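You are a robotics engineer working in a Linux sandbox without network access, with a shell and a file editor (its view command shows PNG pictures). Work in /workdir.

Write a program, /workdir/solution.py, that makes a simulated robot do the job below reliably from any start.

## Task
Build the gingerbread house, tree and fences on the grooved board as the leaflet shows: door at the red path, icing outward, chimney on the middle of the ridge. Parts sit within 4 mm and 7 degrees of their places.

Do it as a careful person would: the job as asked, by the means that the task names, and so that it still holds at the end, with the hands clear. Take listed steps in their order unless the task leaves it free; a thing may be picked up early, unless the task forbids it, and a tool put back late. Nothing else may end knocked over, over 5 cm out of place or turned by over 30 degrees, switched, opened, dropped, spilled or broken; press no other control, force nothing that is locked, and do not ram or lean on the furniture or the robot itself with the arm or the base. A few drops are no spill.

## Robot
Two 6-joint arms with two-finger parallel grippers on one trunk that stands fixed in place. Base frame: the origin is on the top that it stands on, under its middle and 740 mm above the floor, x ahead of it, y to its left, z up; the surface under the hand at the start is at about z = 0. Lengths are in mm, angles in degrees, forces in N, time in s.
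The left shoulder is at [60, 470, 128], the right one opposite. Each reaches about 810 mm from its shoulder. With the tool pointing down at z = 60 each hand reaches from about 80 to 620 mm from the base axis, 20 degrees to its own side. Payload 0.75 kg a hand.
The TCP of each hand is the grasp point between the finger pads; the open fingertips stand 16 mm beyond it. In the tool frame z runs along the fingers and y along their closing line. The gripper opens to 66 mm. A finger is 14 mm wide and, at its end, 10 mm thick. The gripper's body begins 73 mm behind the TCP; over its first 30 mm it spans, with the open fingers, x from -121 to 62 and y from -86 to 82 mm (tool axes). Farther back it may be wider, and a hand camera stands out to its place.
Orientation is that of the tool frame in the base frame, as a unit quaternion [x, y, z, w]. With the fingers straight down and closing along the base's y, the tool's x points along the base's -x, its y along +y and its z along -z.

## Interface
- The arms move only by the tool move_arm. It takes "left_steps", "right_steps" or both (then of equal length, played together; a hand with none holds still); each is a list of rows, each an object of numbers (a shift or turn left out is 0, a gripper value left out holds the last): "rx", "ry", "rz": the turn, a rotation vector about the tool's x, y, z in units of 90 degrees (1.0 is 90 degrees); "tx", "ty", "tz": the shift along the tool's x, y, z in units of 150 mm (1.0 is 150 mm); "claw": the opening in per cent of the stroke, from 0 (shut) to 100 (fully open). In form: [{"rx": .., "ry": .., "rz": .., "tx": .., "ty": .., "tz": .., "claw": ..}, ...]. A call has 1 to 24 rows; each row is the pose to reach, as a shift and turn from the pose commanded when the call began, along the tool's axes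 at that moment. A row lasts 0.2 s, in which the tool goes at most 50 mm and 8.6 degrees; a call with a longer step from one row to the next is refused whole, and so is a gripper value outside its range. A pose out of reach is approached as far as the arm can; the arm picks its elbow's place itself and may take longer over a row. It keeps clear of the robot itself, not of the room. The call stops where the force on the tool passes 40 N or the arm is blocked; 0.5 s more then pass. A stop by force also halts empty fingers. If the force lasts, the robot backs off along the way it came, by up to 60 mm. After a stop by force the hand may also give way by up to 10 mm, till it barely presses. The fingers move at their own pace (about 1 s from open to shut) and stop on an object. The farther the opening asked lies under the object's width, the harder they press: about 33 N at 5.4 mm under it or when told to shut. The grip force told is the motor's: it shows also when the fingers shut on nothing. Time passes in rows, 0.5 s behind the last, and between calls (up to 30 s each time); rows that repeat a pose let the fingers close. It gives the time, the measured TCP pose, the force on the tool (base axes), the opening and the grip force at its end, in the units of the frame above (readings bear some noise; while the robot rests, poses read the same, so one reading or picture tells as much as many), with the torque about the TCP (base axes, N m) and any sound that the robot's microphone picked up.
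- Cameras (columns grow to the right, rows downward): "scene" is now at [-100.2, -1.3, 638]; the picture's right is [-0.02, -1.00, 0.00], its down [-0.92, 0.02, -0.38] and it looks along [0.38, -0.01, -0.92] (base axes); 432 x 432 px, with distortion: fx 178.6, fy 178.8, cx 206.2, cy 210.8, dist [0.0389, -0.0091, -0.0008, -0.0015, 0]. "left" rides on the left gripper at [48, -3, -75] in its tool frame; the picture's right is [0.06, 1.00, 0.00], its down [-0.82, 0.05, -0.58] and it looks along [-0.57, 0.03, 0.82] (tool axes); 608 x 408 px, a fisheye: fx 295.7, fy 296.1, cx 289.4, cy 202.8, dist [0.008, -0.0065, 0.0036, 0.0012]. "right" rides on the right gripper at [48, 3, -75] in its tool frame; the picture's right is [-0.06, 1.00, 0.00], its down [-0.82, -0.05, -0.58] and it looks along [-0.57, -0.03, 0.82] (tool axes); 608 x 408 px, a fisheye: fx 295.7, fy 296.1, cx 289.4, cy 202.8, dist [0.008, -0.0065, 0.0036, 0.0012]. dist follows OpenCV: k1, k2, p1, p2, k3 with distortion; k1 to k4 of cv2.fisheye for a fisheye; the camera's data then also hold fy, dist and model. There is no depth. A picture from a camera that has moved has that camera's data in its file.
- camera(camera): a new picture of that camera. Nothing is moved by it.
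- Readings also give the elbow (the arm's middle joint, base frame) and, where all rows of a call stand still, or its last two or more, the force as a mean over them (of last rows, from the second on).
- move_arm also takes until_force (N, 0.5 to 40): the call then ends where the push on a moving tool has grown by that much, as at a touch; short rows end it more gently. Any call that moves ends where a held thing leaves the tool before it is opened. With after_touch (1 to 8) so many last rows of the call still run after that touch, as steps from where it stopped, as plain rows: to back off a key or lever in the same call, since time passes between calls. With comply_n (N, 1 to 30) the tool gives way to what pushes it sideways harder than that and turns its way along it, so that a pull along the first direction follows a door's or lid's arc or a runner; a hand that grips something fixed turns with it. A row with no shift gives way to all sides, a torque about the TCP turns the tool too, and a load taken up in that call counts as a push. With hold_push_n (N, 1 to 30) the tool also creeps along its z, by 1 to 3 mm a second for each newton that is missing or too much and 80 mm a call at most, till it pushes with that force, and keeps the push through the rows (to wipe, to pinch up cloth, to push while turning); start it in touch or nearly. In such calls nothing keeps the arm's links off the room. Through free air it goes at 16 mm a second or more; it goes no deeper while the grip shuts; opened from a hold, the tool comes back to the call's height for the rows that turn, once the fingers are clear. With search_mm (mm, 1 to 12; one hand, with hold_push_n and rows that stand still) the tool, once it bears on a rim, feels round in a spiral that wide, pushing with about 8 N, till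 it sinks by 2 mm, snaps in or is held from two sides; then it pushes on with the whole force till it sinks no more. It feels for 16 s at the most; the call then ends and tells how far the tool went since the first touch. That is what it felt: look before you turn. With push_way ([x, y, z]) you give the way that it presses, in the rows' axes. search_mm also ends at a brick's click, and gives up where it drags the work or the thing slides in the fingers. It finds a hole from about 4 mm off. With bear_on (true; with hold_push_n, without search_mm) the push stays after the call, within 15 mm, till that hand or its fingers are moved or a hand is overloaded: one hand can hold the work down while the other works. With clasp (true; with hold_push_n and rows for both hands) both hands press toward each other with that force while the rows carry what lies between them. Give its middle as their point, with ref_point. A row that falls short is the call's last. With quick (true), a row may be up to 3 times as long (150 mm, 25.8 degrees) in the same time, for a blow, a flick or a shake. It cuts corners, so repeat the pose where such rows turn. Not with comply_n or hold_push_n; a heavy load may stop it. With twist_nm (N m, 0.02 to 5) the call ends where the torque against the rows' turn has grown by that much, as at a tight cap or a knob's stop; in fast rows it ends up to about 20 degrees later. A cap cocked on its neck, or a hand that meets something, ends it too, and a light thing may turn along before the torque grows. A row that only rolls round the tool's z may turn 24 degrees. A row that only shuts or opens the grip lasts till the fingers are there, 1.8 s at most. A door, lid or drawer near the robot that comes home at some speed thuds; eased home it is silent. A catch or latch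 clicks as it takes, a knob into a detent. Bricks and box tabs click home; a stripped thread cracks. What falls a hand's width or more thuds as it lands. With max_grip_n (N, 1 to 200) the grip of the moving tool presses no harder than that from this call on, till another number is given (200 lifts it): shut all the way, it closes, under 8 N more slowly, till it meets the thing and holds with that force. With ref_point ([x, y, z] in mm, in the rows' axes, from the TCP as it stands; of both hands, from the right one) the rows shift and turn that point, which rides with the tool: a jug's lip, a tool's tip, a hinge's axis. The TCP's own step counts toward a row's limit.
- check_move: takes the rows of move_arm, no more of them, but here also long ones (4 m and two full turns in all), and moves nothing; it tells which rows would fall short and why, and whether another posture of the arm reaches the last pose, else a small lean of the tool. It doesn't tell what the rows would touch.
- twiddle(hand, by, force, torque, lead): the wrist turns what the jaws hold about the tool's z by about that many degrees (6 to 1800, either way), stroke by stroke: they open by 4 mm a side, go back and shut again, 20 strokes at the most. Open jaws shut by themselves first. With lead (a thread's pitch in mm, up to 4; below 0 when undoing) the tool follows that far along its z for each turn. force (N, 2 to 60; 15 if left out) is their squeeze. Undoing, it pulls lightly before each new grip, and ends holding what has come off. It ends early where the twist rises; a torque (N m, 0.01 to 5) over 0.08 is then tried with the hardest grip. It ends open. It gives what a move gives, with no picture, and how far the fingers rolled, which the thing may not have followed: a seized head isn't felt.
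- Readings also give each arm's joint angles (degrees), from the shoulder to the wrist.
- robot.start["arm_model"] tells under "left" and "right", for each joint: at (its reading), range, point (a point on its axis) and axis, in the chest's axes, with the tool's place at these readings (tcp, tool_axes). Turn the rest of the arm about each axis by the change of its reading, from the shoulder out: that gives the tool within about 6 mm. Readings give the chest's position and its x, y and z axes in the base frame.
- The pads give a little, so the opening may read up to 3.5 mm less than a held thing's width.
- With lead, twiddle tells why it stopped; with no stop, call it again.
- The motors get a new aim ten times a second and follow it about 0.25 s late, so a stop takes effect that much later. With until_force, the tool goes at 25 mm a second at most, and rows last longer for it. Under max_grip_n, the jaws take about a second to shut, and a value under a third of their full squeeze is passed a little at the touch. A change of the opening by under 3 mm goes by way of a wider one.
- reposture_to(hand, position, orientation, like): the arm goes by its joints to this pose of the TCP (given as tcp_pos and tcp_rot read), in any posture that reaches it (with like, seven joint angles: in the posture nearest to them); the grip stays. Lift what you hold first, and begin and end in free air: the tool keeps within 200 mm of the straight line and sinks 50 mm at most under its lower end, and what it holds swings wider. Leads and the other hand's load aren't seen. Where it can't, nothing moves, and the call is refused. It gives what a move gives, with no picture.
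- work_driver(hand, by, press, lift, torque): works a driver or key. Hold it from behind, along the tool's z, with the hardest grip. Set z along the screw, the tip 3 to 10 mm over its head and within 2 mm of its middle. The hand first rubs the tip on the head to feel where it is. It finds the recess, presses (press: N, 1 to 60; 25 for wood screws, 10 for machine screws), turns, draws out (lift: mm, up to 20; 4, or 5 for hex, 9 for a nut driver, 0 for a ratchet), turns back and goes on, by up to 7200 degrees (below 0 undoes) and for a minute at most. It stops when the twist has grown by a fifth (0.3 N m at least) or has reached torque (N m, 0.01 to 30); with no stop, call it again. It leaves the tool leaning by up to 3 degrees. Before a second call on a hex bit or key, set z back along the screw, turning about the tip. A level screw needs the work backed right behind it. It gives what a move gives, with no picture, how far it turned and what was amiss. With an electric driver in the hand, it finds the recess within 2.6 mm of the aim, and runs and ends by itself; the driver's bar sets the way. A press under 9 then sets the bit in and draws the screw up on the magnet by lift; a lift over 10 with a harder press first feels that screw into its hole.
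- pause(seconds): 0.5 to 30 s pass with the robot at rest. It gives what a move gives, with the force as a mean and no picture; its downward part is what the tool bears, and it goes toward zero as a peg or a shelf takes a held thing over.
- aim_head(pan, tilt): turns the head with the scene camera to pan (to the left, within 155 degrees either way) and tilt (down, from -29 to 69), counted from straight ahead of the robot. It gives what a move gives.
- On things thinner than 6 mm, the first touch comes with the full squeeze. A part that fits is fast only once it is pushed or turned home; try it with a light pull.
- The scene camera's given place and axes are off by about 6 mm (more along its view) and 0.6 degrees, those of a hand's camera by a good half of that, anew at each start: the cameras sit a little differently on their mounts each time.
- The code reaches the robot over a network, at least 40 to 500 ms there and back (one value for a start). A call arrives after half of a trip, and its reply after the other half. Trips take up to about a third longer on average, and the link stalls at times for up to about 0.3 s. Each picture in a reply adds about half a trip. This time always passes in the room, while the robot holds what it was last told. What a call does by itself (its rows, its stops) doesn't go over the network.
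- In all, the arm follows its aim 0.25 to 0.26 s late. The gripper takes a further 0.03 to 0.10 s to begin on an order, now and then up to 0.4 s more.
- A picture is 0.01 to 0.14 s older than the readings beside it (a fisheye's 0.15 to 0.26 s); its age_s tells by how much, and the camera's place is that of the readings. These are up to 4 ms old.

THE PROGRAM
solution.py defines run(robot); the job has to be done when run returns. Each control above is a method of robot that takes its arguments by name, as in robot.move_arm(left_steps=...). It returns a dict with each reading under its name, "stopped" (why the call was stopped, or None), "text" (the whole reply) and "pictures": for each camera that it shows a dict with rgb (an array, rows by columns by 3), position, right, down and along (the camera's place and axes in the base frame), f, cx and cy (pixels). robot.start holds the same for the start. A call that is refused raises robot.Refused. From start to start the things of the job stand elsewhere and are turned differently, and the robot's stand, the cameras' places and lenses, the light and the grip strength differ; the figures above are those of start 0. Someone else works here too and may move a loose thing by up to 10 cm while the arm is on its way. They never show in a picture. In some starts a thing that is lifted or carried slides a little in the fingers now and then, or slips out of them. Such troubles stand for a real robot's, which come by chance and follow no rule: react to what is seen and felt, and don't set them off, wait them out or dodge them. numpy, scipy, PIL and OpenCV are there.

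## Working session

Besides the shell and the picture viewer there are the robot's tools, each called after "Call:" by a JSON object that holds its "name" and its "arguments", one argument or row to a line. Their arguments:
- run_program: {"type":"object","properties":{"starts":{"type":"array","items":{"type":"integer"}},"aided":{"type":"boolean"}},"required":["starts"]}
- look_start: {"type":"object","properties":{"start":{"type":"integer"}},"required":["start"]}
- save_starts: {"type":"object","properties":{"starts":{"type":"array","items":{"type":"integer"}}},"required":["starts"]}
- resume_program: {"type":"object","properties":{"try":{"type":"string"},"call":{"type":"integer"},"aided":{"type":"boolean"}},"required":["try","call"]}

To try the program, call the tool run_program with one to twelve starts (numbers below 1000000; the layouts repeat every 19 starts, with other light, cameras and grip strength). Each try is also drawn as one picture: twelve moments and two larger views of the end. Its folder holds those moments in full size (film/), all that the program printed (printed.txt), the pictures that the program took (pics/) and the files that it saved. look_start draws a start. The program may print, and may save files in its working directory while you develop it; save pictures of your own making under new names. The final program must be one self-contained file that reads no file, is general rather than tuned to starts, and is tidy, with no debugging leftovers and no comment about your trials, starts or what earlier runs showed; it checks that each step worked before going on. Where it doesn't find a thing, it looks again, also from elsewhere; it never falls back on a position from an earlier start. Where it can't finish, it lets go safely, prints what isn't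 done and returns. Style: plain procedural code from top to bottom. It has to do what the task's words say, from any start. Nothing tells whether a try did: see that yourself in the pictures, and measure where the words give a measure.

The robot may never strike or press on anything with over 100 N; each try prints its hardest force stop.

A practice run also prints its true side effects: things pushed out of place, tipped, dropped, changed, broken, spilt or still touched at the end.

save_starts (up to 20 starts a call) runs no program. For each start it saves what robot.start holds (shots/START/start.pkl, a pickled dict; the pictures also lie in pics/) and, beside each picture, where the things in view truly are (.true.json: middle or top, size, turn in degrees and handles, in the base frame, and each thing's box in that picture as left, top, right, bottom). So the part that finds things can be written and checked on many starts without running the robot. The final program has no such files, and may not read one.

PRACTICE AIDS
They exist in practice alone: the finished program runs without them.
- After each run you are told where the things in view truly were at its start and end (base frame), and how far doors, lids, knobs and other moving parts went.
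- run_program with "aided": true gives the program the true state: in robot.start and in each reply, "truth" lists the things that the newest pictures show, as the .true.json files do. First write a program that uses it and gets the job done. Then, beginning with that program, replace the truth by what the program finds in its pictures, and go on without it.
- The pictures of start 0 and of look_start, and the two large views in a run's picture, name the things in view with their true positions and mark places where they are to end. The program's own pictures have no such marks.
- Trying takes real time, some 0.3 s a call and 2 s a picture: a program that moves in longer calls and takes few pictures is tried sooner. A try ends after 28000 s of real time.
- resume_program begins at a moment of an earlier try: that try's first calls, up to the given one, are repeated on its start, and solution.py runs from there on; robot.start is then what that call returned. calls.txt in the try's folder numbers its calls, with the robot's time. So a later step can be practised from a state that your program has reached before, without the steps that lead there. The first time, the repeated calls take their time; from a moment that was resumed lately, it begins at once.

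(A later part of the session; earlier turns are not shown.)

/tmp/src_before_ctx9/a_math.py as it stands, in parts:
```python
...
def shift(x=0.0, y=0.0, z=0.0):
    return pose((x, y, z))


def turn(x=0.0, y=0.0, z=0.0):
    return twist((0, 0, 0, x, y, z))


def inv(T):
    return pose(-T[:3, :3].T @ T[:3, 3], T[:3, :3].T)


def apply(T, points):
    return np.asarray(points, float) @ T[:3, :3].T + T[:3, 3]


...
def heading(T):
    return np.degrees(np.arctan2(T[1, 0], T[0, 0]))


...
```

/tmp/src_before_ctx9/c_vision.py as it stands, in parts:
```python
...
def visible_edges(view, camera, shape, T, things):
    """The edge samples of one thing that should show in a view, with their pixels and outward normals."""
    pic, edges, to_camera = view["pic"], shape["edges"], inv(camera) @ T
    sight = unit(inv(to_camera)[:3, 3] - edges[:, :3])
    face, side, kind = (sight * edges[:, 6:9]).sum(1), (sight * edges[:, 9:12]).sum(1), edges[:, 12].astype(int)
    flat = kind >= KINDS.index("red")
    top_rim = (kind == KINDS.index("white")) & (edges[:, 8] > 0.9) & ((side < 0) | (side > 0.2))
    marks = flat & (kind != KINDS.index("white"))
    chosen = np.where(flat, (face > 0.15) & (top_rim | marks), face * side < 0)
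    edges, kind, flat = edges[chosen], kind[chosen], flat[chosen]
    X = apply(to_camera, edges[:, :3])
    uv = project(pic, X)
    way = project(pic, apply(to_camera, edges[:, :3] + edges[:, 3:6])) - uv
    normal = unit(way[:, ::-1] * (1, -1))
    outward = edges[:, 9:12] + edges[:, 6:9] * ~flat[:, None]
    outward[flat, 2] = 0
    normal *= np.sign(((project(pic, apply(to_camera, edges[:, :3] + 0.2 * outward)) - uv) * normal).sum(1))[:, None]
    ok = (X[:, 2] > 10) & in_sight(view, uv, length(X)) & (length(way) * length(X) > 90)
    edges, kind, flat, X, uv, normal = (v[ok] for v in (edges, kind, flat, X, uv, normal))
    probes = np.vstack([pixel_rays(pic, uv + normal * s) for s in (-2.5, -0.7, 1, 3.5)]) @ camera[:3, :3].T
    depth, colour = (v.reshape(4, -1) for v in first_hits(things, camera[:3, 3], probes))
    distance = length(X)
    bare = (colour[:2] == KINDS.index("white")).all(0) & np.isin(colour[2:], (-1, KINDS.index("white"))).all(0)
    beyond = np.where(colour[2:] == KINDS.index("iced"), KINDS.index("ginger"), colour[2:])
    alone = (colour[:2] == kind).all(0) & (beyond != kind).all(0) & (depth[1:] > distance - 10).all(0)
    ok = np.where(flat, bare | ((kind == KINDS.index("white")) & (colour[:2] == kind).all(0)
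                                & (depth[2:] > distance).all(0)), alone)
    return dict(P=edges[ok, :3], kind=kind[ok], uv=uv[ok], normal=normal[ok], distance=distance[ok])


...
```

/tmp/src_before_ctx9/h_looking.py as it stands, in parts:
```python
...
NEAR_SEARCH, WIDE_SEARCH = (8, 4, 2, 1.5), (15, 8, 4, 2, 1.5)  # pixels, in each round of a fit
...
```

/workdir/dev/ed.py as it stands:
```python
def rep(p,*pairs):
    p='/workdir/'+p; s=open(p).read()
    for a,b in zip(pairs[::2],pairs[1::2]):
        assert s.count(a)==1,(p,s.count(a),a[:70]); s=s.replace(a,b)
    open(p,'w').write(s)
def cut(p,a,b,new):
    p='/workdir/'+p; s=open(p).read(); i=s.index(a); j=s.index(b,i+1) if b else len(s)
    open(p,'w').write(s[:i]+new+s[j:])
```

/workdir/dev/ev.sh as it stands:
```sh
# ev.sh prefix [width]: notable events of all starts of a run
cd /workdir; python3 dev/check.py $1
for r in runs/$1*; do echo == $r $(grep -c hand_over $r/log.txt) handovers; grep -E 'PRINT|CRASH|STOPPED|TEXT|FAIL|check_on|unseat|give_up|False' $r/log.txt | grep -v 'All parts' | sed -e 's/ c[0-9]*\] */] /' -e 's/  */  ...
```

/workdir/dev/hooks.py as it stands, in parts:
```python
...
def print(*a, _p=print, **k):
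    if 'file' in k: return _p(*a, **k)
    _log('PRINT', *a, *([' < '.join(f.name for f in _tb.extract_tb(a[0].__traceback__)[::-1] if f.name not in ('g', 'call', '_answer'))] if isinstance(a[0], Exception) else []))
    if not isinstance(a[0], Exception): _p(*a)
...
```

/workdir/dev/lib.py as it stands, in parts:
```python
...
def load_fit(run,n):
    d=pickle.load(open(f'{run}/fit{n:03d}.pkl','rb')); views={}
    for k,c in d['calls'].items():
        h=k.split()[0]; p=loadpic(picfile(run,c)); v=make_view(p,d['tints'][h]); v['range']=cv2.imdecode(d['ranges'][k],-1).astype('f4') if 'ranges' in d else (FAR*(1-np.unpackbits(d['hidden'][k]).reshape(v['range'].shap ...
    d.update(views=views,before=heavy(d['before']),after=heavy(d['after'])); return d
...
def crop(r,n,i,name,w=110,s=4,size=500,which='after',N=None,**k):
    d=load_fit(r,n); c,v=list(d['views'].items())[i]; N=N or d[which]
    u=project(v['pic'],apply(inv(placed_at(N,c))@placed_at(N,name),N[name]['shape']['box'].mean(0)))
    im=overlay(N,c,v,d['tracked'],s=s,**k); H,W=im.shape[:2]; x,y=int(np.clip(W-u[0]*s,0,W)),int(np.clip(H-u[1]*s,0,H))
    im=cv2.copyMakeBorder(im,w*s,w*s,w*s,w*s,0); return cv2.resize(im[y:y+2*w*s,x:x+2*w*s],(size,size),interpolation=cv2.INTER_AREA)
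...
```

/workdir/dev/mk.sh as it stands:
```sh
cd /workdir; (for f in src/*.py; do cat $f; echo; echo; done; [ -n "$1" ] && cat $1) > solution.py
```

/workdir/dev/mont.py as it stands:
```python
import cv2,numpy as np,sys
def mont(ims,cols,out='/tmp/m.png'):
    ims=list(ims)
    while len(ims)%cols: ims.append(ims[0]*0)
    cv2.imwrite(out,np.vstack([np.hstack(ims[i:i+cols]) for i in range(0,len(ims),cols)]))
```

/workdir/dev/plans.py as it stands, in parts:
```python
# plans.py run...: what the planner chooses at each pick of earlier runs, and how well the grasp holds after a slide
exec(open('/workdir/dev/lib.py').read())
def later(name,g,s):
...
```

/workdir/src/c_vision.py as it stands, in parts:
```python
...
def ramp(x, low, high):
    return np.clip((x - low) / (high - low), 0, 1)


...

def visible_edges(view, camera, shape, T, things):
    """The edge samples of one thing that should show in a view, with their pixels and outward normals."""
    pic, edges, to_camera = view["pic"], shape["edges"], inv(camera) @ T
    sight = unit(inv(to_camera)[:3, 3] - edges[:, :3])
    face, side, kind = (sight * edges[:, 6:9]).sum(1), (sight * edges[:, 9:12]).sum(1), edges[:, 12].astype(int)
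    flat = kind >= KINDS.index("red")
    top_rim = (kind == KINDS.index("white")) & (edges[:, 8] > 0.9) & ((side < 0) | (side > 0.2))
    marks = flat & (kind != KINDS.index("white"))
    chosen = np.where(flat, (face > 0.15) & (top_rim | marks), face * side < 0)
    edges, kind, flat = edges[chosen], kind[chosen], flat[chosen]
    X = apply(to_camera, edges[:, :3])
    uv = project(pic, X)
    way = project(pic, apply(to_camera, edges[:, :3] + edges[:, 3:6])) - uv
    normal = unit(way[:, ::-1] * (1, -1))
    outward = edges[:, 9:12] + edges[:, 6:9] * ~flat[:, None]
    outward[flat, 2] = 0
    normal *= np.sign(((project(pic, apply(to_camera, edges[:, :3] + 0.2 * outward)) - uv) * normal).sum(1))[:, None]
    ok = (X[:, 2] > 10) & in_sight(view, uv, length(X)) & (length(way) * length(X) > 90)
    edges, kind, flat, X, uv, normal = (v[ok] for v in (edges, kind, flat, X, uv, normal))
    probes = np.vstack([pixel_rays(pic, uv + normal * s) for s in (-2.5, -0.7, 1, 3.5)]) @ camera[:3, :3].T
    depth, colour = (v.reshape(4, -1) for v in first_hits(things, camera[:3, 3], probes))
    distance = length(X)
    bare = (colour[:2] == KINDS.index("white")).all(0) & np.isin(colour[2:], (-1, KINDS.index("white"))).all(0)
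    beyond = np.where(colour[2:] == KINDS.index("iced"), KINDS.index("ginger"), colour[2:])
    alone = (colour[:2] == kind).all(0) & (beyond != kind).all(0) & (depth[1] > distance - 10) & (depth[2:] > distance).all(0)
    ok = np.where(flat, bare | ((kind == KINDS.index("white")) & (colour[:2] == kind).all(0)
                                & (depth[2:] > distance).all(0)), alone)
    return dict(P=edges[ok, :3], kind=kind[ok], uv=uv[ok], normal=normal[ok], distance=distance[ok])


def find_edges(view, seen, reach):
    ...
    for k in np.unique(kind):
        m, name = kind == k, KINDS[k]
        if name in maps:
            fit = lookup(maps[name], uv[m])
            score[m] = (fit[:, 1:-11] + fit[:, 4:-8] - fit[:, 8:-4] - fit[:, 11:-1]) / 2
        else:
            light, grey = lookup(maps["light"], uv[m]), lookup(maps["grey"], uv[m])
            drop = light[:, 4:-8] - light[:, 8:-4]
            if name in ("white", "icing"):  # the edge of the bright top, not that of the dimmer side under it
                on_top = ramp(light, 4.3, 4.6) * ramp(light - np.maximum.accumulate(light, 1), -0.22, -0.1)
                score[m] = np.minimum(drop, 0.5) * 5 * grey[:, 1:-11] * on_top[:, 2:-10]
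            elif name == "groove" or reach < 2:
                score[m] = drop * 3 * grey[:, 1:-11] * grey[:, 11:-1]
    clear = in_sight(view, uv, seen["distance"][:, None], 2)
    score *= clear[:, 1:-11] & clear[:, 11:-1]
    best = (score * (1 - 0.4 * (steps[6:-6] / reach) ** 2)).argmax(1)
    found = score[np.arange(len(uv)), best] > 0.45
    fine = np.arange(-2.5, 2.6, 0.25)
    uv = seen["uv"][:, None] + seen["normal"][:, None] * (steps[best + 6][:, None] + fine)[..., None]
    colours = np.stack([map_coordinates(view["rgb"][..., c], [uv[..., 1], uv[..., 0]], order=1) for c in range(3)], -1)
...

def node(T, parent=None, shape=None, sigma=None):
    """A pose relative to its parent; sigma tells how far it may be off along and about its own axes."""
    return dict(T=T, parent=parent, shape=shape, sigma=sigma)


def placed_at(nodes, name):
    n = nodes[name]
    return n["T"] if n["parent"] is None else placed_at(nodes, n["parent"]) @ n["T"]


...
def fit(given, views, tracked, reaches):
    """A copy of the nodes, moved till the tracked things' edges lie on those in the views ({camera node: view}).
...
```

```bash
cd /workdir && grep -n -A2 -E "fit#42 " runs/026_start125/log.txt | cut -c1-300;  grep -n -B3 -A3 -E "fit#88 " runs/026_start126/log.txt | cut -c1-300; cat > /tmp/t7.py <<'EOF'
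exec(open('/workdir/dev/lib.py').read())
src=open('/tmp/src_before_ctx9/c_vision.py').read()
new=(visible_edges,find_edges)
exec(src[src.index('def visible_edges'):src.index('def node')],globals()); old=(visible_edges,find_edges)
ims=[]
for r,n in (('runs/026_start125',42),('runs/026_start126',88)):
    d=load_fit(r,n); B=d['before']
    for k,x in B.items():
      if k.endswith(' spot'): x['T']=shift(*x['T'][:2,3])@turn(z=heading(x['T']))
      x['T']=x.get('home',x['T'])
    row=[]
    for visible_edges,find_edges in (old,(new[0],old[1]),(old[0],new[1]),new):
      N=fit(B,d['views'],d['tracked'],NEAR_SEARCH); t=d['tracked'][0]
      rel=inv(placed_at(N,'board'))@placed_at(N,t)
      print(r,apply(rel,N[t]['shape']['box'].mean(0)),[(N[k]['matched'],N[k]['shown']) for k in d['tracked']])
      if (visible_edges,find_edges) in (old,new): row+=[crop(r,n,i,t,w=90,s=4,size=450,N=N) for i in (0,1)]
    ims.append(np.hstack(row))
cv2.imwrite('/tmp/m.png',np.vstack(ims))
EOF
rm -f /tmp/m.png; python3 /tmp/t7.py | sed 's/np.int64//g'
```

```text
142:[187 t506 c132]   fit#42 OK x1 l+r fiwa 29/30 bo 205/210 doga 149/171 wiga 15/18 | board spot[-0.   0.3  0.4  0.1 -0.1 -0.1] right[ 0.3 -0.6  0.2 -0.  -0.1 -0. ] grip[-1.4  0.4  0.5 -1.1  0.3 -0.2]
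143-[187 t506 c132] let_go left first wall
144-[189 t509 c132]   set_opening left -> 26.0 reads 26.7
304-[439 t1050 c198]   misplacement chimney 1.1 mm 0.3 deg [ 0.  -0.1  1.1 -0.1  0.3  0.1] drift [ 0.5  1.3 -1.1]
305-[439 t1050 c198] let_go right chimney
306-[441 t1054 c198]   set_opening right -> 42.6 reads 43.0
307:[444 t1056 c198]   fit#88 OK x1 l+r ch 111/120 bo 232/259 doga 14/16 wiga 15/18 fiwa 0/0 sewa 12/13 firo 97/100 sero 27/29 | board spot[ 1.3  1.5 -0.2 -0.3  0.3  0.3] chimney[-0.  -0.7 -0.1 -0.4 -0.4 -0.2] right[ 2.8  1.6  0.   0.1 -0.3 -0.3]
308-[444 t1056 c198]   misplacement chimney 1.2 mm 0.6 deg [ 0.1 -0.3  1.2 -0.6 -0.2 -0.1] drift [ 0.4  0.8 -1.2]
309-[444 t1056 c199]   plan_carry lower tree -> right cost 1.7 goal tcp [10.   0.  45.1] z [ 0.  0. -1.]
310-[444 t1056 c199] pick right lower tree
runs/026_start125 [-82.48  26.82  27.55] [((29), (30)), ((205), (210)), ((149), (171)), ((15), (18))]
runs/026_start125 [-82.32  24.59  27.8 ] [((24), (25)), ((205), (210)), ((149), (171)), ((15), (18))]
runs/026_start125 [-82.48  26.82  27.55] [((29), (30)), ((205), (210)), ((149), (171)), ((15), (18))]
runs/026_start125 [-82.32  24.59  27.8 ] [((24), (25)), ((205), (210)), ((149), (171)), ((15), (18))]
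runs/026_start126 [-39.56  25.78 141.65] [((111), (120)), ((232), (259)), ((14), (16)), ((15), (18)), (0, 0), ((12), (13)), ((97), (100)), ((27), (29))]
runs/026_start126 [-39.56  25.79 141.65] [((111), (120)), ((232), (259)), ((14), (16)), ((15), (18)), (0, 0), ((8), (10)), ((97), (100)), ((27), (29))]
runs/026_start126 [-39.64  25.96 143.58] [((97), (105)), ((231), (258)), ((15), (16)), ((17), (18)), (0, 0), ((11), (13)), ((98), (100)), ((25), (28))]
runs/026_start126 [-39.64  25.96 143.58] [((97), (105)), ((231), (258)), ((15), (16)), ((17), (18)), (0, 0), ((8), (10)), ((98), (100)), ((25), (28))]
```

View /tmp/m.png

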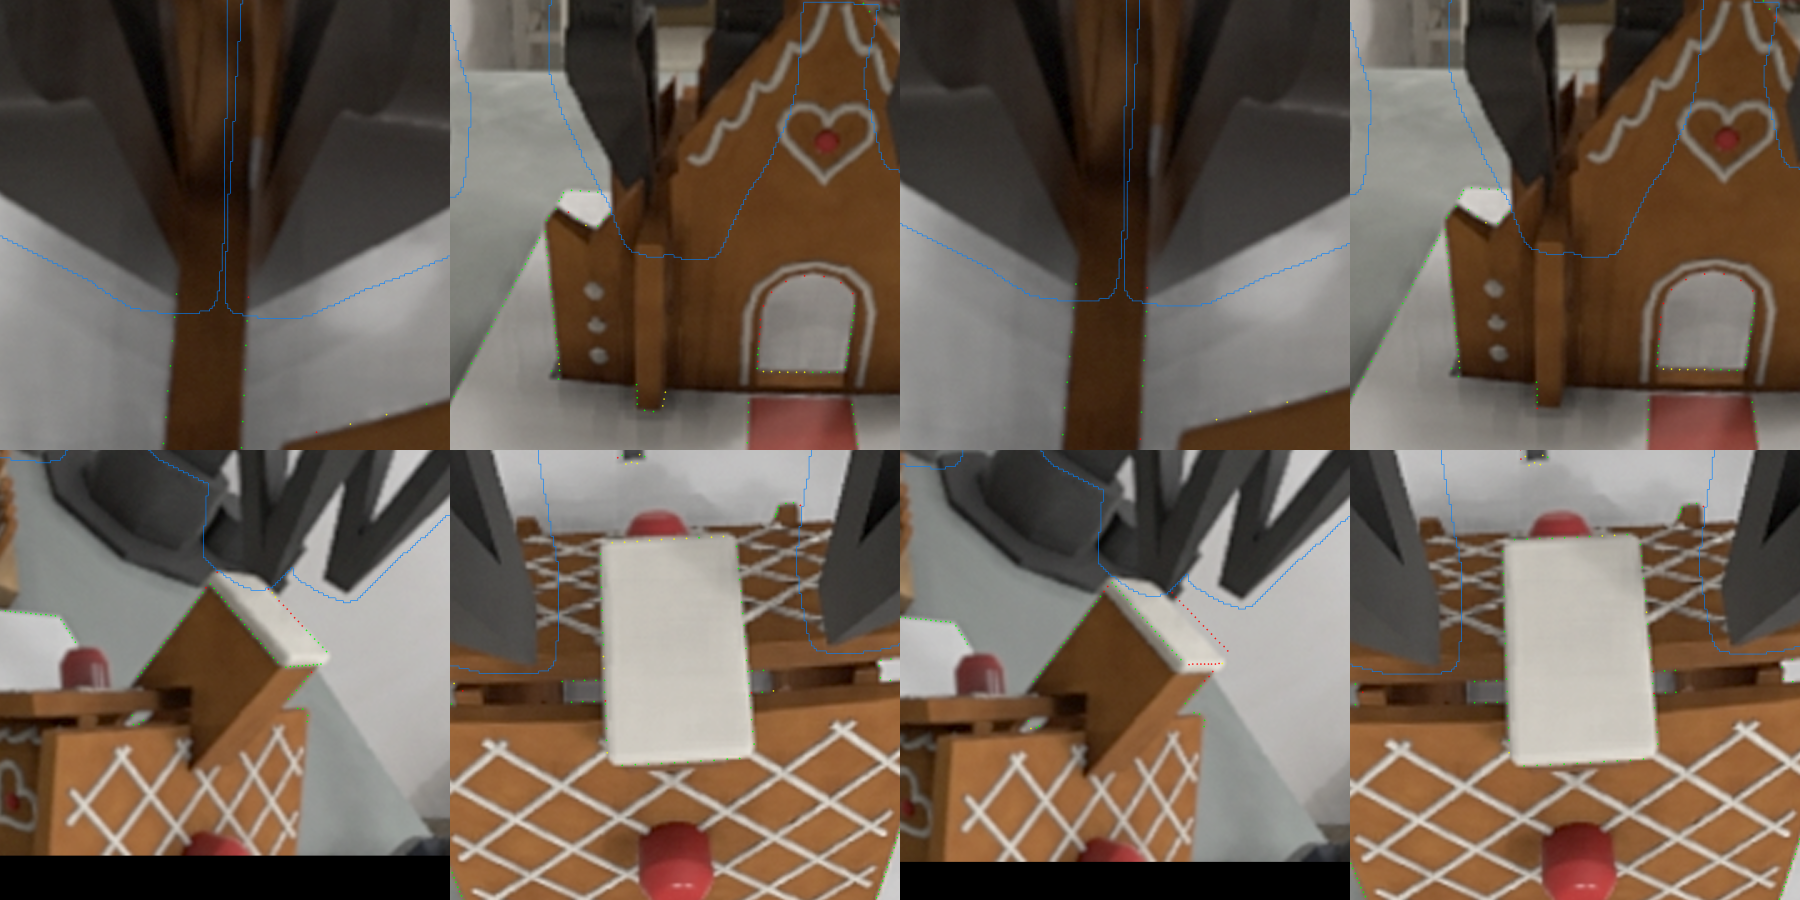

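```bash
cd /workdir && cat > /tmp/e4.py <<'EOF'
exec(open('dev/ed.py').read())
rep('src/c_vision.py',
'(depth[1] > distance - 10) & (depth[2:] > distance).all(0)','(depth[1:] > distance - 10).all(0)',
'''            if name in ("white", "icing"):  # the edge of the bright top, not that of the dimmer side under it
                on_top = ramp(light, 4.3, 4.6) * ramp(light - np.maximum.accumulate(light, 1), -0.22, -0.1)
                score[m] = np.minimum(drop, 0.5) * 5 * grey[:, 1:-11] * on_top[:, 2:-10]
''',
'''            bright = ramp(light, 4.3, 4.6)
            if name == "white":  # the rim of the board's top, not that of the dimmer side under it
                bright *= ramp(light - np.maximum.accumulate(light, 1), -0.22, -0.1)
            if name in ("white", "icing"):
                score[m] = np.minimum(drop, 0.5) * 5 * grey[:, 1:-11] * bright[:, 2:-10]
''')
EOF
python3 /tmp/e4.py; (python3 /tmp/t6.py 026_start115 026_start113 024_start111 > /tmp/a.txt & python3 /tmp/t6.py 024_start102 024_start105 024_start109 024_start110 > /tmp/b.txt; wait); cat /tmp/a.txt /tmp/b.txt
```

```text
024_start111 76 share old 0.905 new 0.905 [31310. 31307.]
026_start113 79 lower tree  | [92.6 35.2 22.6] 374/485  | [92.6 35.3 20.6] 451/485
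026_start113 64 share old 0.909 new 0.911 [24526. 24600.]
026_start115 45 first wall  | [-83.3  24.5  28.9] 405/466  | [-82.7  24.9  27.2] 470/503
026_start115 79 second roof  | [ -4.4  27.9 125.8] 456/500  | [ -1.   27.1 126.5] 442/470
026_start115 80 second roof  | [-0.9 27.  99.5] 357/401  | [  2.9  26.3 100.2] 349/375
026_start115 81 second roof  | [-3.3 28.4 92.2] 346/429  | [ 0.  28.3 92.6] 360/396
026_start115 82 second roof  | [ -2.6  28.3 127.8] 434/500  | [ -0.8  28.1 128.1] 444/469
026_start115 83 second roof  | [ -2.9  27.3 101.6] 363/407  | [  1.6  26.8 102.1] 355/379
026_start115 84 second roof  | [-4.6 28.6 92.7] 361/416  | [ 0.5 28.5 93. ] 361/392
026_start115 85 second roof  | [ -4.1  29.4 126.1] 436/496  | [ -0.1  28.9 126.9] 433/468
026_start115 86 second roof  | [-0.7 26.7 99.6] 344/390  | [  2.8  26.5 100.1] 335/365
026_start115 87 second roof  | [-4.8 30.8 92.3] 360/428  | [-0.1 30.7 92.7] 369/404
026_start115 89 second roof  | [-3.3 27.8 99.9] 359/403  | [  1.1  27.5 100.2] 353/375
026_start115 90 second roof  | [-0.6 27.1 99.5] 347/385  | [  3.7  26.9 100. ] 346/366
026_start115 91 second roof  | [-4.4 29.5 93. ] 362/416  | [ 0.5 29.4 93.2] 356/393
026_start115 92 second roof  | [ -3.7  30.2 127.1] 446/495  | [  0.4  29.5 127.9] 438/463
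026_start115 83 share old 0.892 new 0.901 [34297. 34325.]
024_start102 67 share old 0.901 new 0.901 [31924. 31916.]
024_start105 60 share old 0.918 new 0.918 [25339. 25340.]
024_start109 68 share old 0.901 new 0.901 [28077. 28078.]
024_start110 58 share old 0.900 new 0.900 [24830. 24828.]
```

```bash
cd /workdir && sh dev/mk.sh dev/hooks.py && python3 -c "import ast;ast.parse(open('solution.py').read())"
```

```text
(no output)
```

Call:
{"name": "run_program", "arguments": {
  "starts": [120,121,134,136,138,145,149,151],
  "aided": true
}}

```text
start 120: the program ran to its end; ended at 1603 s after 694 calls; force stops 0; side effects: none; picture: runs/027_start120/film.png
truly, at the start (base frame, mm): grooved white board middle [302.0, -41.0, 10.0], turned -173.0 degrees; gingerbread gable with the door middle [343.0, 217.0, 76.0], turned -78.0 degrees; gingerbread gable with the window middle [397.0, 228.0, 76.0], turned -78.0 degrees; gingerbread side wall middle [233.0, 193.0, 34.0], turned -78.0 degrees; gingerbread roof panel middle [345.0, -285.0, 53.0], turned -91.0 degrees; gingerbread fence middle [244.0, -260.0, 31.0], turned -91.0 degrees; gingerbread side wall middle [288.0, 205.0, 34.0], turned -78.0 degrees; gingerbread roof panel middle [407.0, -286.0, 53.0], turned -91.0 degrees; gingerbread fence middle [242.0, -360.0, 31.0], turned -91.0 degrees; lower half of the tree middle [294.0, -262.0, 41.0], turned -91.0 degrees; upper half of the tree middle [292.0, -361.0, 53.0], turned -91.0 degrees; gingerbread chimney middle [405.0, -462.0, 27.0], turned -158.0 degrees; wall rack middle [315.0, 211.0, 9.0], turned -78.0 degrees; green staff t-shirt middle [557.0, 93.0, 44.0]; roof rack middle [327.0, -312.0, 9.0], turned -91.0 degrees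; gingerbread house leaflet middle [583.0, -274.0, 133.0], turned -90.0 degrees
truly, at the end (base frame, mm): grooved white board middle [302.0, -41.0, 10.0], turned -173.0 degrees; gingerbread gable with the door middle [340.0, -16.0, 76.0], turned -173.0 degrees; gingerbread gable with the window middle [351.0, -105.0, 76.0], turned 7.0 degrees; gingerbread side wall middle [304.0, -66.0, 48.0], turned -83.0 degrees; gingerbread roof panel middle [385.0, -54.0, 114.0], turned 97.0 degrees; gingerbread fence middle [391.0, 47.0, 31.0], turned -173.0 degrees; gingerbread side wall middle [387.0, -56.0, 48.0], turned 97.0 degrees; gingerbread roof panel middle [305.0, -67.0, 114.0], turned -83.0 degrees; gingerbread fence middle [273.0, 32.0, 31.0], turned -173.0 degrees; lower half of the tree middle [214.0, -87.0, 41.0], turned -173.0 degrees; upper half of the tree middle [214.0, -87.0, 63.0], turned -83.0 degrees; gingerbread chimney middle [345.0, -60.0, 162.0], turned -173.0 degrees; roof rack middle [325.0, -312.0, 9.0], turned -91.0 degrees; wall rack middle [315.0, 211.0, 9.0], turned -78.0 degrees; gingerbread house leaflet middle [583.0, -274.0, 133.0], turned -90.0 degrees
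All parts are in their places.

start 121: the program ran to its end; ended at 1392 s after 548 calls; force stops 0; side effects: none; picture: runs/027_start121/film.png
truly, at the start (base frame, mm): grooved white board middle [277.0, -52.0, 10.0], turned 91.0 degrees; gingerbread gable with the door middle [330.0, 265.0, 76.0], turned -79.0 degrees; gingerbread gable with the window middle [385.0, 276.0, 76.0], turned -79.0 degrees; gingerbread side wall middle [220.0, 243.0, 34.0], turned -79.0 degrees; gingerbread roof panel middle [349.0, -300.0, 53.0], turned -89.0 degrees; gingerbread fence middle [248.0, -279.0, 31.0], turned -89.0 degrees; gingerbread side wall middle [275.0, 254.0, 34.0], turned -79.0 degrees; gingerbread roof panel middle [411.0, -299.0, 53.0], turned -89.0 degrees; gingerbread fence middle [249.0, -379.0, 31.0], turned -89.0 degrees; lower half of the tree middle [298.0, -278.0, 41.0], turned -89.0 degrees; upper half of the tree middle [299.0, -378.0, 53.0], turned -89.0 degrees; gingerbread chimney middle [388.0, -463.0, 27.0], turned -21.0 degrees; wall rack middle [303.0, 259.0, 9.0], turned -79.0 degrees; roof rack middle [333.0, -328.0, 9.0], turned -89.0 degrees; green staff t-shirt middle [557.0, 93.0, 44.0]; gingerbread house leaflet middle [581.0, -294.0, 133.0], turned -86.0 degrees
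truly, at the end (base frame, mm): grooved white board middle [277.0, -52.0, 10.0], turned 91.0 degrees; gingerbread gable with the door middle [298.0, -92.0, 76.0], turned 91.0 degrees; gingerbread gable with the window middle [208.0, -93.0, 76.0], turned -89.0 degrees; gingerbread side wall middle [253.0, -51.0, 48.0], turned -179.0 degrees; gingerbread roof panel middle [254.0, -134.0, 114.0], turned 1.0 degrees; gingerbread fence middle [355.0, -151.0, 31.0], turned 91.0 degrees; gingerbread side wall middle [254.0, -134.0, 48.0], turned 1.0 degrees; gingerbread roof panel middle [253.0, -52.0, 114.0], turned -179.0 degrees; gingerbread fence middle [353.0, -32.0, 31.0], turned 91.0 degrees; lower half of the tree middle [241.0, 41.0, 41.0], turned 91.0 degrees; upper half of the tree middle [241.0, 41.0, 63.0], turned 1.0 degrees; gingerbread chimney middle [253.0, -93.0, 162.0], turned -89.0 degrees; roof rack middle [332.0, -328.0, 9.0], turned -89.0 degrees; wall rack middle [302.0, 259.0, 9.0], turned -78.0 degrees; gingerbread house leaflet middle [581.0, -294.0, 133.0], turned -86.0 degrees
All parts are in their places.

start 134: the program ran to its end; ended at 1755 s after 787 calls; force stops 0; side effects: none; picture: runs/027_start134/film.png
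truly, at the start (base frame, mm): grooved white board middle [282.0, -43.0, 10.0], turned -170.0 degrees; gingerbread gable with the door middle [334.0, 230.0, 76.0], turned -94.0 degrees; gingerbread gable with the window middle [390.0, 226.0, 76.0], turned -94.0 degrees; gingerbread side wall middle [223.0, 238.0, 34.0], turned -94.0 degrees; gingerbread roof panel middle [344.0, -300.0, 53.0], turned -84.0 degrees; gingerbread fence middle [241.0, -289.0, 31.0], turned -84.0 degrees; gingerbread side wall middle [279.0, 234.0, 34.0], turned -94.0 degrees; gingerbread roof panel middle [406.0, -293.0, 53.0], turned -84.0 degrees; gingerbread fence middle [252.0, -388.0, 31.0], turned -84.0 degrees; lower half of the tree middle [291.0, -283.0, 41.0], turned -84.0 degrees; upper half of the tree middle [302.0, -383.0, 53.0], turned -84.0 degrees; gingerbread chimney middle [405.0, -471.0, 19.0], turned 60.0 degrees; wall rack middle [307.0, 232.0, 9.0], turned -94.0 degrees; green staff t-shirt middle [557.0, 93.0, 44.0]; roof rack middle [330.0, -329.0, 9.0], turned -84.0 degrees; gingerbread house leaflet middle [591.0, -312.0, 133.0], turned -92.0 degrees
truly, at the end (base frame, mm): grooved white board middle [282.0, -42.0, 10.0], turned -170.0 degrees; gingerbread gable with the door middle [318.0, -16.0, 76.0], turned -170.0 degrees; gingerbread gable with the window middle [333.0, -105.0, 76.0], turned 10.0 degrees; gingerbread side wall middle [285.0, -68.0, 48.0], turned -80.0 degrees; gingerbread roof panel middle [366.0, -51.0, 114.0], turned 100.0 degrees; gingerbread fence middle [368.0, 49.0, 31.0], turned -170.0 degrees; gingerbread side wall middle [367.0, -53.0, 48.0], turned 100.0 degrees; gingerbread roof panel middle [286.0, -68.0, 114.0],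 turned -80.0 degrees; gingerbread fence middle [250.0, 29.0, 31.0], turned -170.0 degrees; lower half of the tree middle [197.0, -92.0, 41.0], turned -170.0 degrees; upper half of the tree middle [197.0, -92.0, 63.0], turned -80.0 degrees; gingerbread chimney middle [326.0, -60.0, 162.0], turned -170.0 degrees; roof rack middle [330.0, -329.0, 9.0], turned -84.0 degrees; wall rack middle [309.0, 232.0, 9.0], turned -94.0 degrees; gingerbread house leaflet middle [591.0, -312.0, 133.0], turned -92.0 degrees
All parts are in their places.

start 136: the program ran to its end; ended at 1496 s after 587 calls; force stops 0; side effects: none; picture: runs/027_start136/film.png
truly, at the start (base frame, mm): grooved white board middle [295.0, -67.0, 10.0], turned -96.0 degrees; gingerbread gable with the door middle [343.0, 262.0, 76.0], turned -78.0 degrees; gingerbread gable with the window middle [398.0, 274.0, 76.0], turned -78.0 degrees; gingerbread side wall middle [233.0, 238.0, 34.0], turned -78.0 degrees; gingerbread roof panel middle [337.0, -312.0, 53.0], turned -90.0 degrees; gingerbread fence middle [236.0, -290.0, 31.0], turned -90.0 degrees; gingerbread side wall middle [288.0, 250.0, 34.0], turned -78.0 degrees; gingerbread roof panel middle [399.0, -312.0, 53.0], turned -90.0 degrees; gingerbread fence middle [236.0, -390.0, 31.0], turned -90.0 degrees; lower half of the tree middle [286.0, -290.0, 41.0], turned -90.0 degrees; upper half of the tree middle [286.0, -390.0, 53.0], turned -90.0 degrees; gingerbread chimney middle [366.0, -477.0, 27.0], turned -90.0 degrees; roof rack middle [320.0, -340.0, 9.0], turned -90.0 degrees; wall rack middle [315.0, 256.0, 9.0], turned -78.0 degrees; green staff t-shirt middle [557.0, 93.0, 44.0]; gingerbread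 house leaflet middle [582.0, -337.0, 133.0], turned -92.0 degrees
truly, at the end (base frame, mm): grooved white board middle [295.0, -67.0, 10.0], turned -96.0 degrees; gingerbread gable with the door middle [280.0, -24.0, 76.0], turned -96.0 degrees; gingerbread gable with the window middle [370.0, -34.0, 76.0], turned 84.0 degrees; gingerbread side wall middle [321.0, -70.0, 48.0], turned -6.0 degrees; gingerbread roof panel middle [331.0, 11.0, 114.0], turned 174.0 degrees; gingerbread fence middle [231.0, 42.0, 31.0], turned -96.0 degrees; gingerbread side wall middle [330.0, 12.0, 48.0], turned 174.0 degrees; gingerbread roof panel middle [321.0, -70.0, 114.0], turned -6.0 degrees; gingerbread fence middle [218.0, -78.0, 31.0], turned -96.0 degrees; lower half of the tree middle [320.0, -163.0, 41.0], turned -96.0 degrees; upper half of the tree middle [320.0, -163.0, 63.0], turned 174.0 degrees; gingerbread chimney middle [324.0, -29.0, 162.0], turned -96.0 degrees; roof rack middle [316.0, -340.0, 9.0], turned -90.0 degrees; wall rack middle [315.0, 256.0, 9.0], turned -78.0 degrees; gingerbread house leaflet middle [582.0, -337.0, 133.0], turned -92.0 degrees
All parts are in their places.

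start 138: the program ran to its end; ended at 1250 s after 515 calls; force stops 0; side effects: none; picture: runs/027_start138/film.png
truly, at the start (base frame, mm): grooved white board middle [296.0, -49.0, 10.0], turned -94.0 degrees; gingerbread gable with the door middle [342.0, 227.0, 76.0], turned -82.0 degrees; gingerbread gable with the window middle [398.0, 235.0, 76.0], turned -82.0 degrees; gingerbread side wall middle [232.0, 211.0, 34.0], turned -82.0 degrees; gingerbread roof panel middle [338.0, -331.0, 53.0], turned -90.0 degrees; gingerbread fence middle [238.0, -309.0, 31.0], turned -90.0 degrees; gingerbread side wall middle [287.0, 219.0, 34.0], turned -82.0 degrees; gingerbread roof panel middle [400.0, -332.0, 53.0], turned -90.0 degrees; gingerbread fence middle [237.0, -409.0, 31.0], turned -90.0 degrees; lower half of the tree middle [288.0, -309.0, 41.0], turned -90.0 degrees; upper half of the tree middle [287.0, -409.0, 53.0], turned -90.0 degrees; gingerbread chimney middle [465.0, -349.0, 27.0], turned 74.0 degrees; wall rack middle [315.0, 223.0, 9.0], turned -82.0 degrees; green staff t-shirt middle [557.0, 93.0, 44.0]; roof rack middle [321.0, -359.0, 9.0], turned -90.0 degrees; gingerbread house leaflet middle [605.0, -325.0, 133.0], turned -90.0 degrees
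truly, at the end (base frame, mm): grooved white board middle [296.0, -49.0, 10.0], turned -94.0 degrees; gingerbread gable with the door middle [280.0, -7.0, 76.0], turned -94.0 degrees; gingerbread gable with the window middle [370.0, -14.0, 76.0], turned 86.0 degrees; gingerbread side wall middle [322.0, -52.0, 48.0], turned -4.0 degrees; gingerbread roof panel middle [329.0, 30.0, 114.0], turned 176.0 degrees; gingerbread fence middle [237.0, -309.0, 31.0], turned -91.0 degrees; gingerbread side wall middle [328.0, 31.0, 48.0], turned 176.0 degrees; gingerbread roof panel middle [324.0, -52.0, 114.0], turned -4.0 degrees; gingerbread fence middle [236.0, -408.0, 31.0], turned -90.0 degrees; lower half of the tree middle [324.0, -144.0, 41.0], turned -94.0 degrees; upper half of the tree middle [455.0, -130.0, 4.0], turned 50.0 degrees; gingerbread chimney middle [326.0, -11.0, 162.0], turned 86.0 degrees; roof rack middle [320.0, -359.0, 9.0], turned -90.0 degrees; wall rack middle [314.0, 224.0, 9.0], turned -82.0 degrees; gingerbread house leaflet middle [605.0, -325.0, 133.0], turned -90.0 degrees
Not done: upper tree, first fence, second fence

start 145: the program ran to its end; ended at 1079 s after 508 calls; force stops 0; side effects: none; picture: runs/027_start145/film.png
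truly, at the start (base frame, mm): grooved white board middle [253.0, -63.0, 10.0], turned -71.0 degrees; gingerbread gable with the door middle [337.0, 230.0, 76.0], turned -96.0 degrees; gingerbread gable with the window middle [392.0, 224.0, 76.0], turned -96.0 degrees; gingerbread side wall middle [225.0, 241.0, 34.0], turned -96.0 degrees; gingerbread roof panel middle [348.0, -319.0, 53.0], turned -93.0 degrees; gingerbread fence middle [249.0, -292.0, 31.0], turned -93.0 degrees; gingerbread side wall middle [281.0, 235.0, 34.0], turned -96.0 degrees; gingerbread roof panel middle [410.0, -322.0, 53.0], turned -93.0 degrees; gingerbread fence middle [244.0, -392.0, 31.0], turned -93.0 degrees; lower half of the tree middle [298.0, -295.0, 41.0], turned -93.0 degrees; upper half of the tree middle [294.0, -395.0, 53.0], turned -93.0 degrees; gingerbread chimney middle [339.0, -497.0, 27.0], turned -97.0 degrees; wall rack middle [309.0, 233.0, 9.0], turned -96.0 degrees; roof rack middle [330.0, -346.0, 9.0], turned -93.0 degrees; green staff t-shirt middle [557.0, 93.0, 44.0]; gingerbread house leaflet middle [568.0, -363.0, 133.0], turned -90.0 degrees
truly, at the end (base frame, mm): grooved white board middle [253.0, -63.0, 10.0], turned -71.0 degrees; gingerbread gable with the door middle [221.0, -31.0, 76.0], turned -71.0 degrees; gingerbread gable with the window middle [306.0, -3.0, 76.0], turned 109.0 degrees; gingerbread side wall middle [277.0, -57.0, 48.0], turned 19.0 degrees; gingerbread roof panel middle [252.0, 22.0, 114.0], turned -161.0 degrees; gingerbread fence middle [149.0, 8.0, 31.0], turned -71.0 degrees; gingerbread side wall middle [251.0, 23.0, 48.0], turned -161.0 degrees; gingerbread roof panel middle [276.0, -56.0, 114.0], turned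 19.0 degrees; gingerbread fence middle [188.0, -107.0, 31.0], turned -71.0 degrees; lower half of the tree middle [316.0, -140.0, 41.0], turned -71.0 degrees; upper half of the tree middle [315.0, -140.0, 63.0], turned -161.0 degrees; gingerbread chimney middle [263.0, -17.0, 162.0], turned 109.0 degrees; roof rack middle [328.0, -346.0, 9.0], turned -92.0 degrees; wall rack middle [310.0, 232.0, 9.0], turned -96.0 degrees; gingerbread house leaflet middle [568.0, -363.0, 133.0], turned -90.0 degrees
All parts are in their places.

start 149: the program ran to its end; ended at 1206 s after 578 calls; force stops 0; side effects: none; picture: runs/027_start149/film.png
truly, at the start (base frame, mm): grooved white board middle [297.0, -57.0, 10.0], turned -64.0 degrees; gingerbread gable with the door middle [337.0, 220.0, 76.0], turned -92.0 degrees; gingerbread gable with the window middle [393.0, 218.0, 76.0], turned -92.0 degrees; gingerbread side wall middle [225.0, 225.0, 34.0], turned -92.0 degrees; gingerbread roof panel middle [337.0, -312.0, 53.0], turned -90.0 degrees; gingerbread fence middle [236.0, -290.0, 31.0], turned -90.0 degrees; gingerbread side wall middle [281.0, 222.0, 34.0], turned -92.0 degrees; gingerbread roof panel middle [399.0, -312.0, 53.0], turned -90.0 degrees; gingerbread fence middle [236.0, -390.0, 31.0], turned -90.0 degrees; lower half of the tree middle [286.0, -290.0, 41.0], turned -90.0 degrees; upper half of the tree middle [286.0, -390.0, 53.0], turned -90.0 degrees; gingerbread chimney middle [483.0, -355.0, 27.0], turned -95.0 degrees; wall rack middle [309.0, 221.0, 9.0], turned -92.0 degrees; roof rack middle [320.0, -340.0, 9.0], turned -90.0 degrees; green staff t-shirt middle [557.0, 93.0, 44.0]; gingerbread house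 leaflet middle [605.0, -325.0, 133.0], turned -90.0 degrees
truly, at the end (base frame, mm): grooved white board middle [297.0, -57.0, 10.0], turned -64.0 degrees; gingerbread gable with the door middle [261.0, -29.0, 76.0], turned -64.0 degrees; gingerbread gable with the window middle [342.0, 11.0, 76.0], turned 116.0 degrees; gingerbread side wall middle [321.0, -46.0, 48.0], turned 26.0 degrees; gingerbread roof panel middle [285.0, 28.0, 114.0], turned -154.0 degrees; gingerbread fence middle [184.0, -1.0, 31.0], turned -64.0 degrees; gingerbread side wall middle [283.0, 28.0, 48.0], turned -154.0 degrees; gingerbread roof panel middle [321.0, -45.0, 114.0], turned 26.0 degrees; gingerbread fence middle [238.0, -108.0, 31.0], turned -64.0 degrees; lower half of the tree middle [370.0, -124.0, 41.0], turned -64.0 degrees; upper half of the tree middle [370.0, -123.0, 63.0], turned 26.0 degrees; gingerbread chimney middle [302.0, -9.0, 162.0], turned -64.0 degrees; roof rack middle [317.0, -340.0, 9.0], turned -90.0 degrees; wall rack middle [308.0, 222.0, 9.0], turned -92.0 degrees; gingerbread house leaflet middle [605.0, -325.0, 133.0], turned -90.0 degrees
Not done: lower tree

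start 151: the program ran to its end; ended at 1351 s after 587 calls; force stops 0; side effects: none; picture: runs/027_start151/film.png
truly, at the start (base frame, mm): grooved white board middle [248.0, -14.0, 10.0], turned -172.0 degrees; gingerbread gable with the door middle [291.0, 211.0, 76.0], turned -94.0 degrees; gingerbread gable with the window middle [347.0, 206.0, 76.0], turned -94.0 degrees; gingerbread side wall middle [179.0, 219.0, 34.0], turned -94.0 degrees; gingerbread roof panel middle [291.0, -285.0, 53.0], turned -92.0 degrees; gingerbread fence middle [191.0, -258.0, 31.0], turned -92.0 degrees; gingerbread side wall middle [235.0, 215.0, 34.0], turned -94.0 degrees; gingerbread roof panel middle [353.0, -287.0, 53.0], turned -92.0 degrees; gingerbread fence middle [186.0, -358.0, 31.0], turned -92.0 degrees; lower half of the tree middle [241.0, -261.0, 41.0], turned -92.0 degrees; upper half of the tree middle [236.0, -361.0, 53.0], turned -92.0 degrees; gingerbread chimney middle [288.0, -472.0, 27.0], turned 39.0 degrees; wall rack middle [263.0, 213.0, 9.0], turned -94.0 degrees; green staff t-shirt middle [507.0, 93.0, 44.0]; gingerbread house leaflet middle [524.0, -297.0, 133.0], turned -89.0 degrees; roof rack middle [273.0, -312.0, 9.0], turned -92.0 degrees
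truly, at the end (base frame, mm): grooved white board middle [249.0, -15.0, 10.0], turned -172.0 degrees; gingerbread gable with the door middle [286.0, 11.0, 76.0], turned -172.0 degrees; gingerbread gable with the window middle [298.0, -78.0, 76.0], turned 8.0 degrees; gingerbread side wall middle [251.0, -39.0, 48.0], turned -82.0 degrees; gingerbread roof panel middle [333.0, -27.0, 114.0], turned 98.0 degrees; gingerbread fence middle [338.0, 75.0, 31.0], turned -172.0 degrees; gingerbread side wall middle [334.0, -29.0, 48.0], turned 98.0 degrees; gingerbread roof panel middle [252.0, -39.0, 114.0], turned -82.0 degrees; gingerbread fence middle [218.0, 58.0, 31.0], turned -172.0 degrees; lower half of the tree middle [161.0, -62.0, 41.0], turned -172.0 degrees; upper half of the tree middle [162.0, -61.0, 63.0], turned -82.0 degrees; gingerbread chimney middle [292.0, -32.0, 162.0], turned -172.0 degrees; roof rack middle [272.0, -312.0, 9.0], turned -93.0 degrees; gingerbread house leaflet middle [524.0, -297.0, 133.0], turned -89.0 degrees; wall rack middle [262.0, 213.0, 9.0], turned -94.0 degrees
All parts are in their places.
```

```bash
cd /workdir; python3 dev/check.py 027; sh dev/ev.sh 027 200 14
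```

```text
027_start120 [693 t1602 c323] 1.0/0 1.1/0 0.6/0 0.9/1 2.1/1 1.6/1 1.0/0 1.0/0 1.0/1 1.2/0 0.6/0 troubles 0
027_start121 [547 t1391 c269] 0.7/0 0.7/0 0.7/0 1.2/1 0.9/1 1.3/1 0.7/0 1.7/0 1.7/2 0.7/0 1.5/0 troubles 0
027_start134 [786 t1755 c395] 0.8/0 1.3/0 0.6/0 1.2/0 1.6/1 1.5/1 0.5/0 0.7/0 0.7/0 1.5/0 1.1/0 troubles 4
027_start136 [586 t1495 c263] 1.4/0 1.4/0 1.6/0 2.1/0 2.7/1 1.5/1 0.9/0 0.9/0 0.9/1 2.1/0 1.3/0 troubles 0
027_start138 [514 t1249 c305] 1.5/1 1.5/1 1.3/0 1.4/0 2.5/1 3.2/1 2.3/0 0.9/0 - - - troubles 7
027_start145 [507 t1079 c252] 0.9/0 0.8/0 1.1/0 0.4/0 1.8/1 1.1/1 0.7/0 1.4/0 1.8/1 1.4/0 0.8/0 troubles 0
027_start149 [577 t1205 c278] 1.1/0 1.5/0 0.6/0 2.0/0 1.6/1 2.4/1 1.1/0 1.3/1 1.8/0 1.2/0 0.9/0 troubles 0
027_start151 [586 t1351 c282] 0.9/0 1.0/0 0.7/0 1.2/0 1.5/1 1.2/1 2.2/0 1.8/0 1.7/0 1.2/0 1.0/0 troubles 0
027_start120 [693 t1602 c323] 1.0/0 1.1/0 0.6/0 0.9/1 2.1/1 1.6/1 1.0/0 1.0/0 1.0/1 1.2/0 0.6/0 troubles 0
027_start121 [547 t1391 c269] 0.7/0 0.7/0 0.7/0 1.2/1 0.9/1 1.3/1 0.7/0 1.7/0 1.7/2 0.7/0 1.5/0 troubles 0
027_start134 [786 t1755 c395] 0.8/0 1.3/0 0.6/0 1.2/0 1.6/1 1.5/1 0.5/0 0.7/0 0.7/0 1.5/0 1.1/0 troubles 4
027_start136 [586 t1495 c263] 1.4/0 1.4/0 1.6/0 2.1/0 2.7/1 1.5/1 0.9/0 0.9/0 0.9/1 2.1/0 1.3/0 troubles 0
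027_start138 [514 t1249 c305] 1.5/1 1.5/1 1.3/0 1.4/0 2.5/1 3.2/1 2.3/0 0.9/0 - - - troubles 7
027_start145 [507 t1079 c252] 0.9/0 0.8/0 1.1/0 0.4/0 1.8/1 1.1/1 0.7/0 1.4/0 1.8/1 1.4/0 0.8/0 troubles 0
027_start149 [577 t1205 c278] 1.1/0 1.5/0 0.6/0 2.0/0 1.6/1 2.4/1 1.1/0 1.3/1 1.8/0 1.2/0 0.9/0 troubles 0
027_start151 [586 t1351 c282] 0.9/0 1.0/0 0.7/0 1.2/0 1.5/1 1.2/1 2.2/0 1.8/0 1.7/0 1.2/0 1.0/0 troubles 0
== runs/027_start120 9 handovers
[688 t1582] unseat first wall
[688 t1582] check_on first wall
== runs/027_start121 3 handovers
[94 t346] sink left door gable -> False [-0.1 -1.8 -1.6 0.6 -0.2 0. ] rocks 2
== runs/027_start134 9 handovers
[249 t609] sink right first wall -> False [ 2.2 -3.1 -2.8 -0.2 -0.3 -0. ] rocks 2
[485 t1061] sink right lower tree -> False [-1.3 -0.4 7.2 -0.6 0.4 0.1] rocks 2
[506 t1091] sink right lower tree -> False [-1.3 -0.4 7.1 -0.6 0.4 0. ] rocks 2
[527 t1121] sink right lower tree -> False [-1.5 -0.5 7. -0.6 0.6 0.1] rocks 2
[530 t1123] PRINT the lower tree does not go into its place place
[541 t1154] fit#93 FAIL x14 l+r lotr 40/91 | right[-0. -0.2 -0.2 0. -0. -0. ] grip[-0. 0. 0. -0.4 0. 0.1]
[541 t1154] PRINT the pictures don't show the lower tree where it should be best_fit < best_fit < observe < check_grip < recover < persist
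[551 t1184] fit#94 FAIL x14 l+r lotr 36/90 | right[-2.9 0.3 0.5 0. -0. 0. ] grip[-0. 0. 0.1 -0.5 0.1 0.1]
[551 t1184] PRINT the pictures don't show the lower tree where it should be best_fit < best_fit < observe < check_grip < recover < persist
[569 t1242] fit#97 FAIL x14 r+l lotr 20/67 bo 236/243 ch 71/74 doga 57/67 wiga 24/25 fiwa 10/10 sewa 9/12 firo 53/55 sero 42/56 | board spot[-2.8 -0.8 0.1 0.1 0.2 -0. ] left[ 0. -1.1 -0.6 0.2 0.3 -0. 
[569 t1242] PRINT the pictures don't show the lower tree where it should be best_fit < best_fit < observe < place
== runs/027_start136 3 handovers
[541 t1371] sink right first fence -> False [-1. 0.6 1.6 -0.1 0.2 -0.2] rocks 2
== runs/027_start138 3 handovers
[458 t1060] sink right upper tree -> False [-1.8 -1.9 27.5 -0.8 0.4 -0.1] rocks 2
[465 t1076] fit#86 FAIL x6 l+r uptr 0/92 bo 108/112 ch 8/9 doga 18/22 wiga 40/41 fiwa 11/14 sewa 33/33 firo 43/51 sero 0/3 lotr 60/113 | board spot[ 1. 1.7 2.9 -0.2 -0.1 -0.2] right[ 0.4 -2.5 -2.6 0.2
[465 t1076] PRINT the pictures don't show the upper tree where it should be best_fit < best_fit < observe < confirm < place
[473 t1102] unseat upper tree
[476 t1118] check_on upper tree
[478 t1127] fit#88 FAIL x6 r uptr 8/80 bo 185/196 ch 30/31 doga 9/9 wiga 4/4 fiwa 0/1 sewa 35/39 firo 16/16 sero 34/43 lotr 15/28 | board spot[-1.2 -0.4 0.1 0.2 0. 0.2] upper tree[-1.2 2. -1.1 -3. -0.
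[480 t1135] fit#89 FAIL x6 r uptr 0/82 bo 33/50 ch 79/84 doga 0/0 wiga 0/6 fiwa 0/0 sewa 23/25 firo 33/35 sero 33/43 lotr 12/23 | board spot[-2.9 -0.1 -1.1 -0.3 0.2 0.6]
[482 t1142] fit#90 FAIL x6 r uptr 0/76 bo 150/179 ch 2/2 doga 10/10 wiga 4/9 fiwa 0/0 sewa 25/31 firo 18/19 sero 53/71 lotr 18/22 | board spot[-1.2 -1.3 -0.6 0. 0.2 0. ]
[484 t1150] PRINT the upper tree is lost likely_places < survey < places < find
[491 t1172] PRINT the upper tree is lost likely_places < survey < places < find
[498 t1196] PRINT the upper tree is lost likely_places < survey < places < find
[505 t1218] PRINT the upper tree is lost likely_places < survey < places < find
[512 t1247] PRINT the upper tree is lost likely_places < survey < places < find
[512 t1247] PRINT giving up after 6 attempts persist < run
== runs/027_start145 3 handovers
[165 t426] sink left first wall -> False [0.3 0.3 1.3 0.1 0. 0.2] rocks 2
== runs/027_start149 3 handovers
[258 t627] sink right second wall -> False [ 3.9 0.8 28.6 0.5 -1. 0.1] rocks 2
[571 t1183] unseat second wall
[571 t1183] unseat lower tree
[571 t1183] check_on second wall
[574 t1196] check_on lower tree
[577 t1205] PRINT Not done: lower tree
== runs/027_start151 3 handovers
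[138 t394] sink left window gable -> False [ 0.1 -3.4 0.8 0.5 -0.5 -1.5] rocks 2
[158 t425] sink left window gable -> False [ 0.1 0.1 1.3 -0.2 -0.1 0.1] rocks 2
[582 t1332] unseat second fence
[582 t1332] check_on second fence
```

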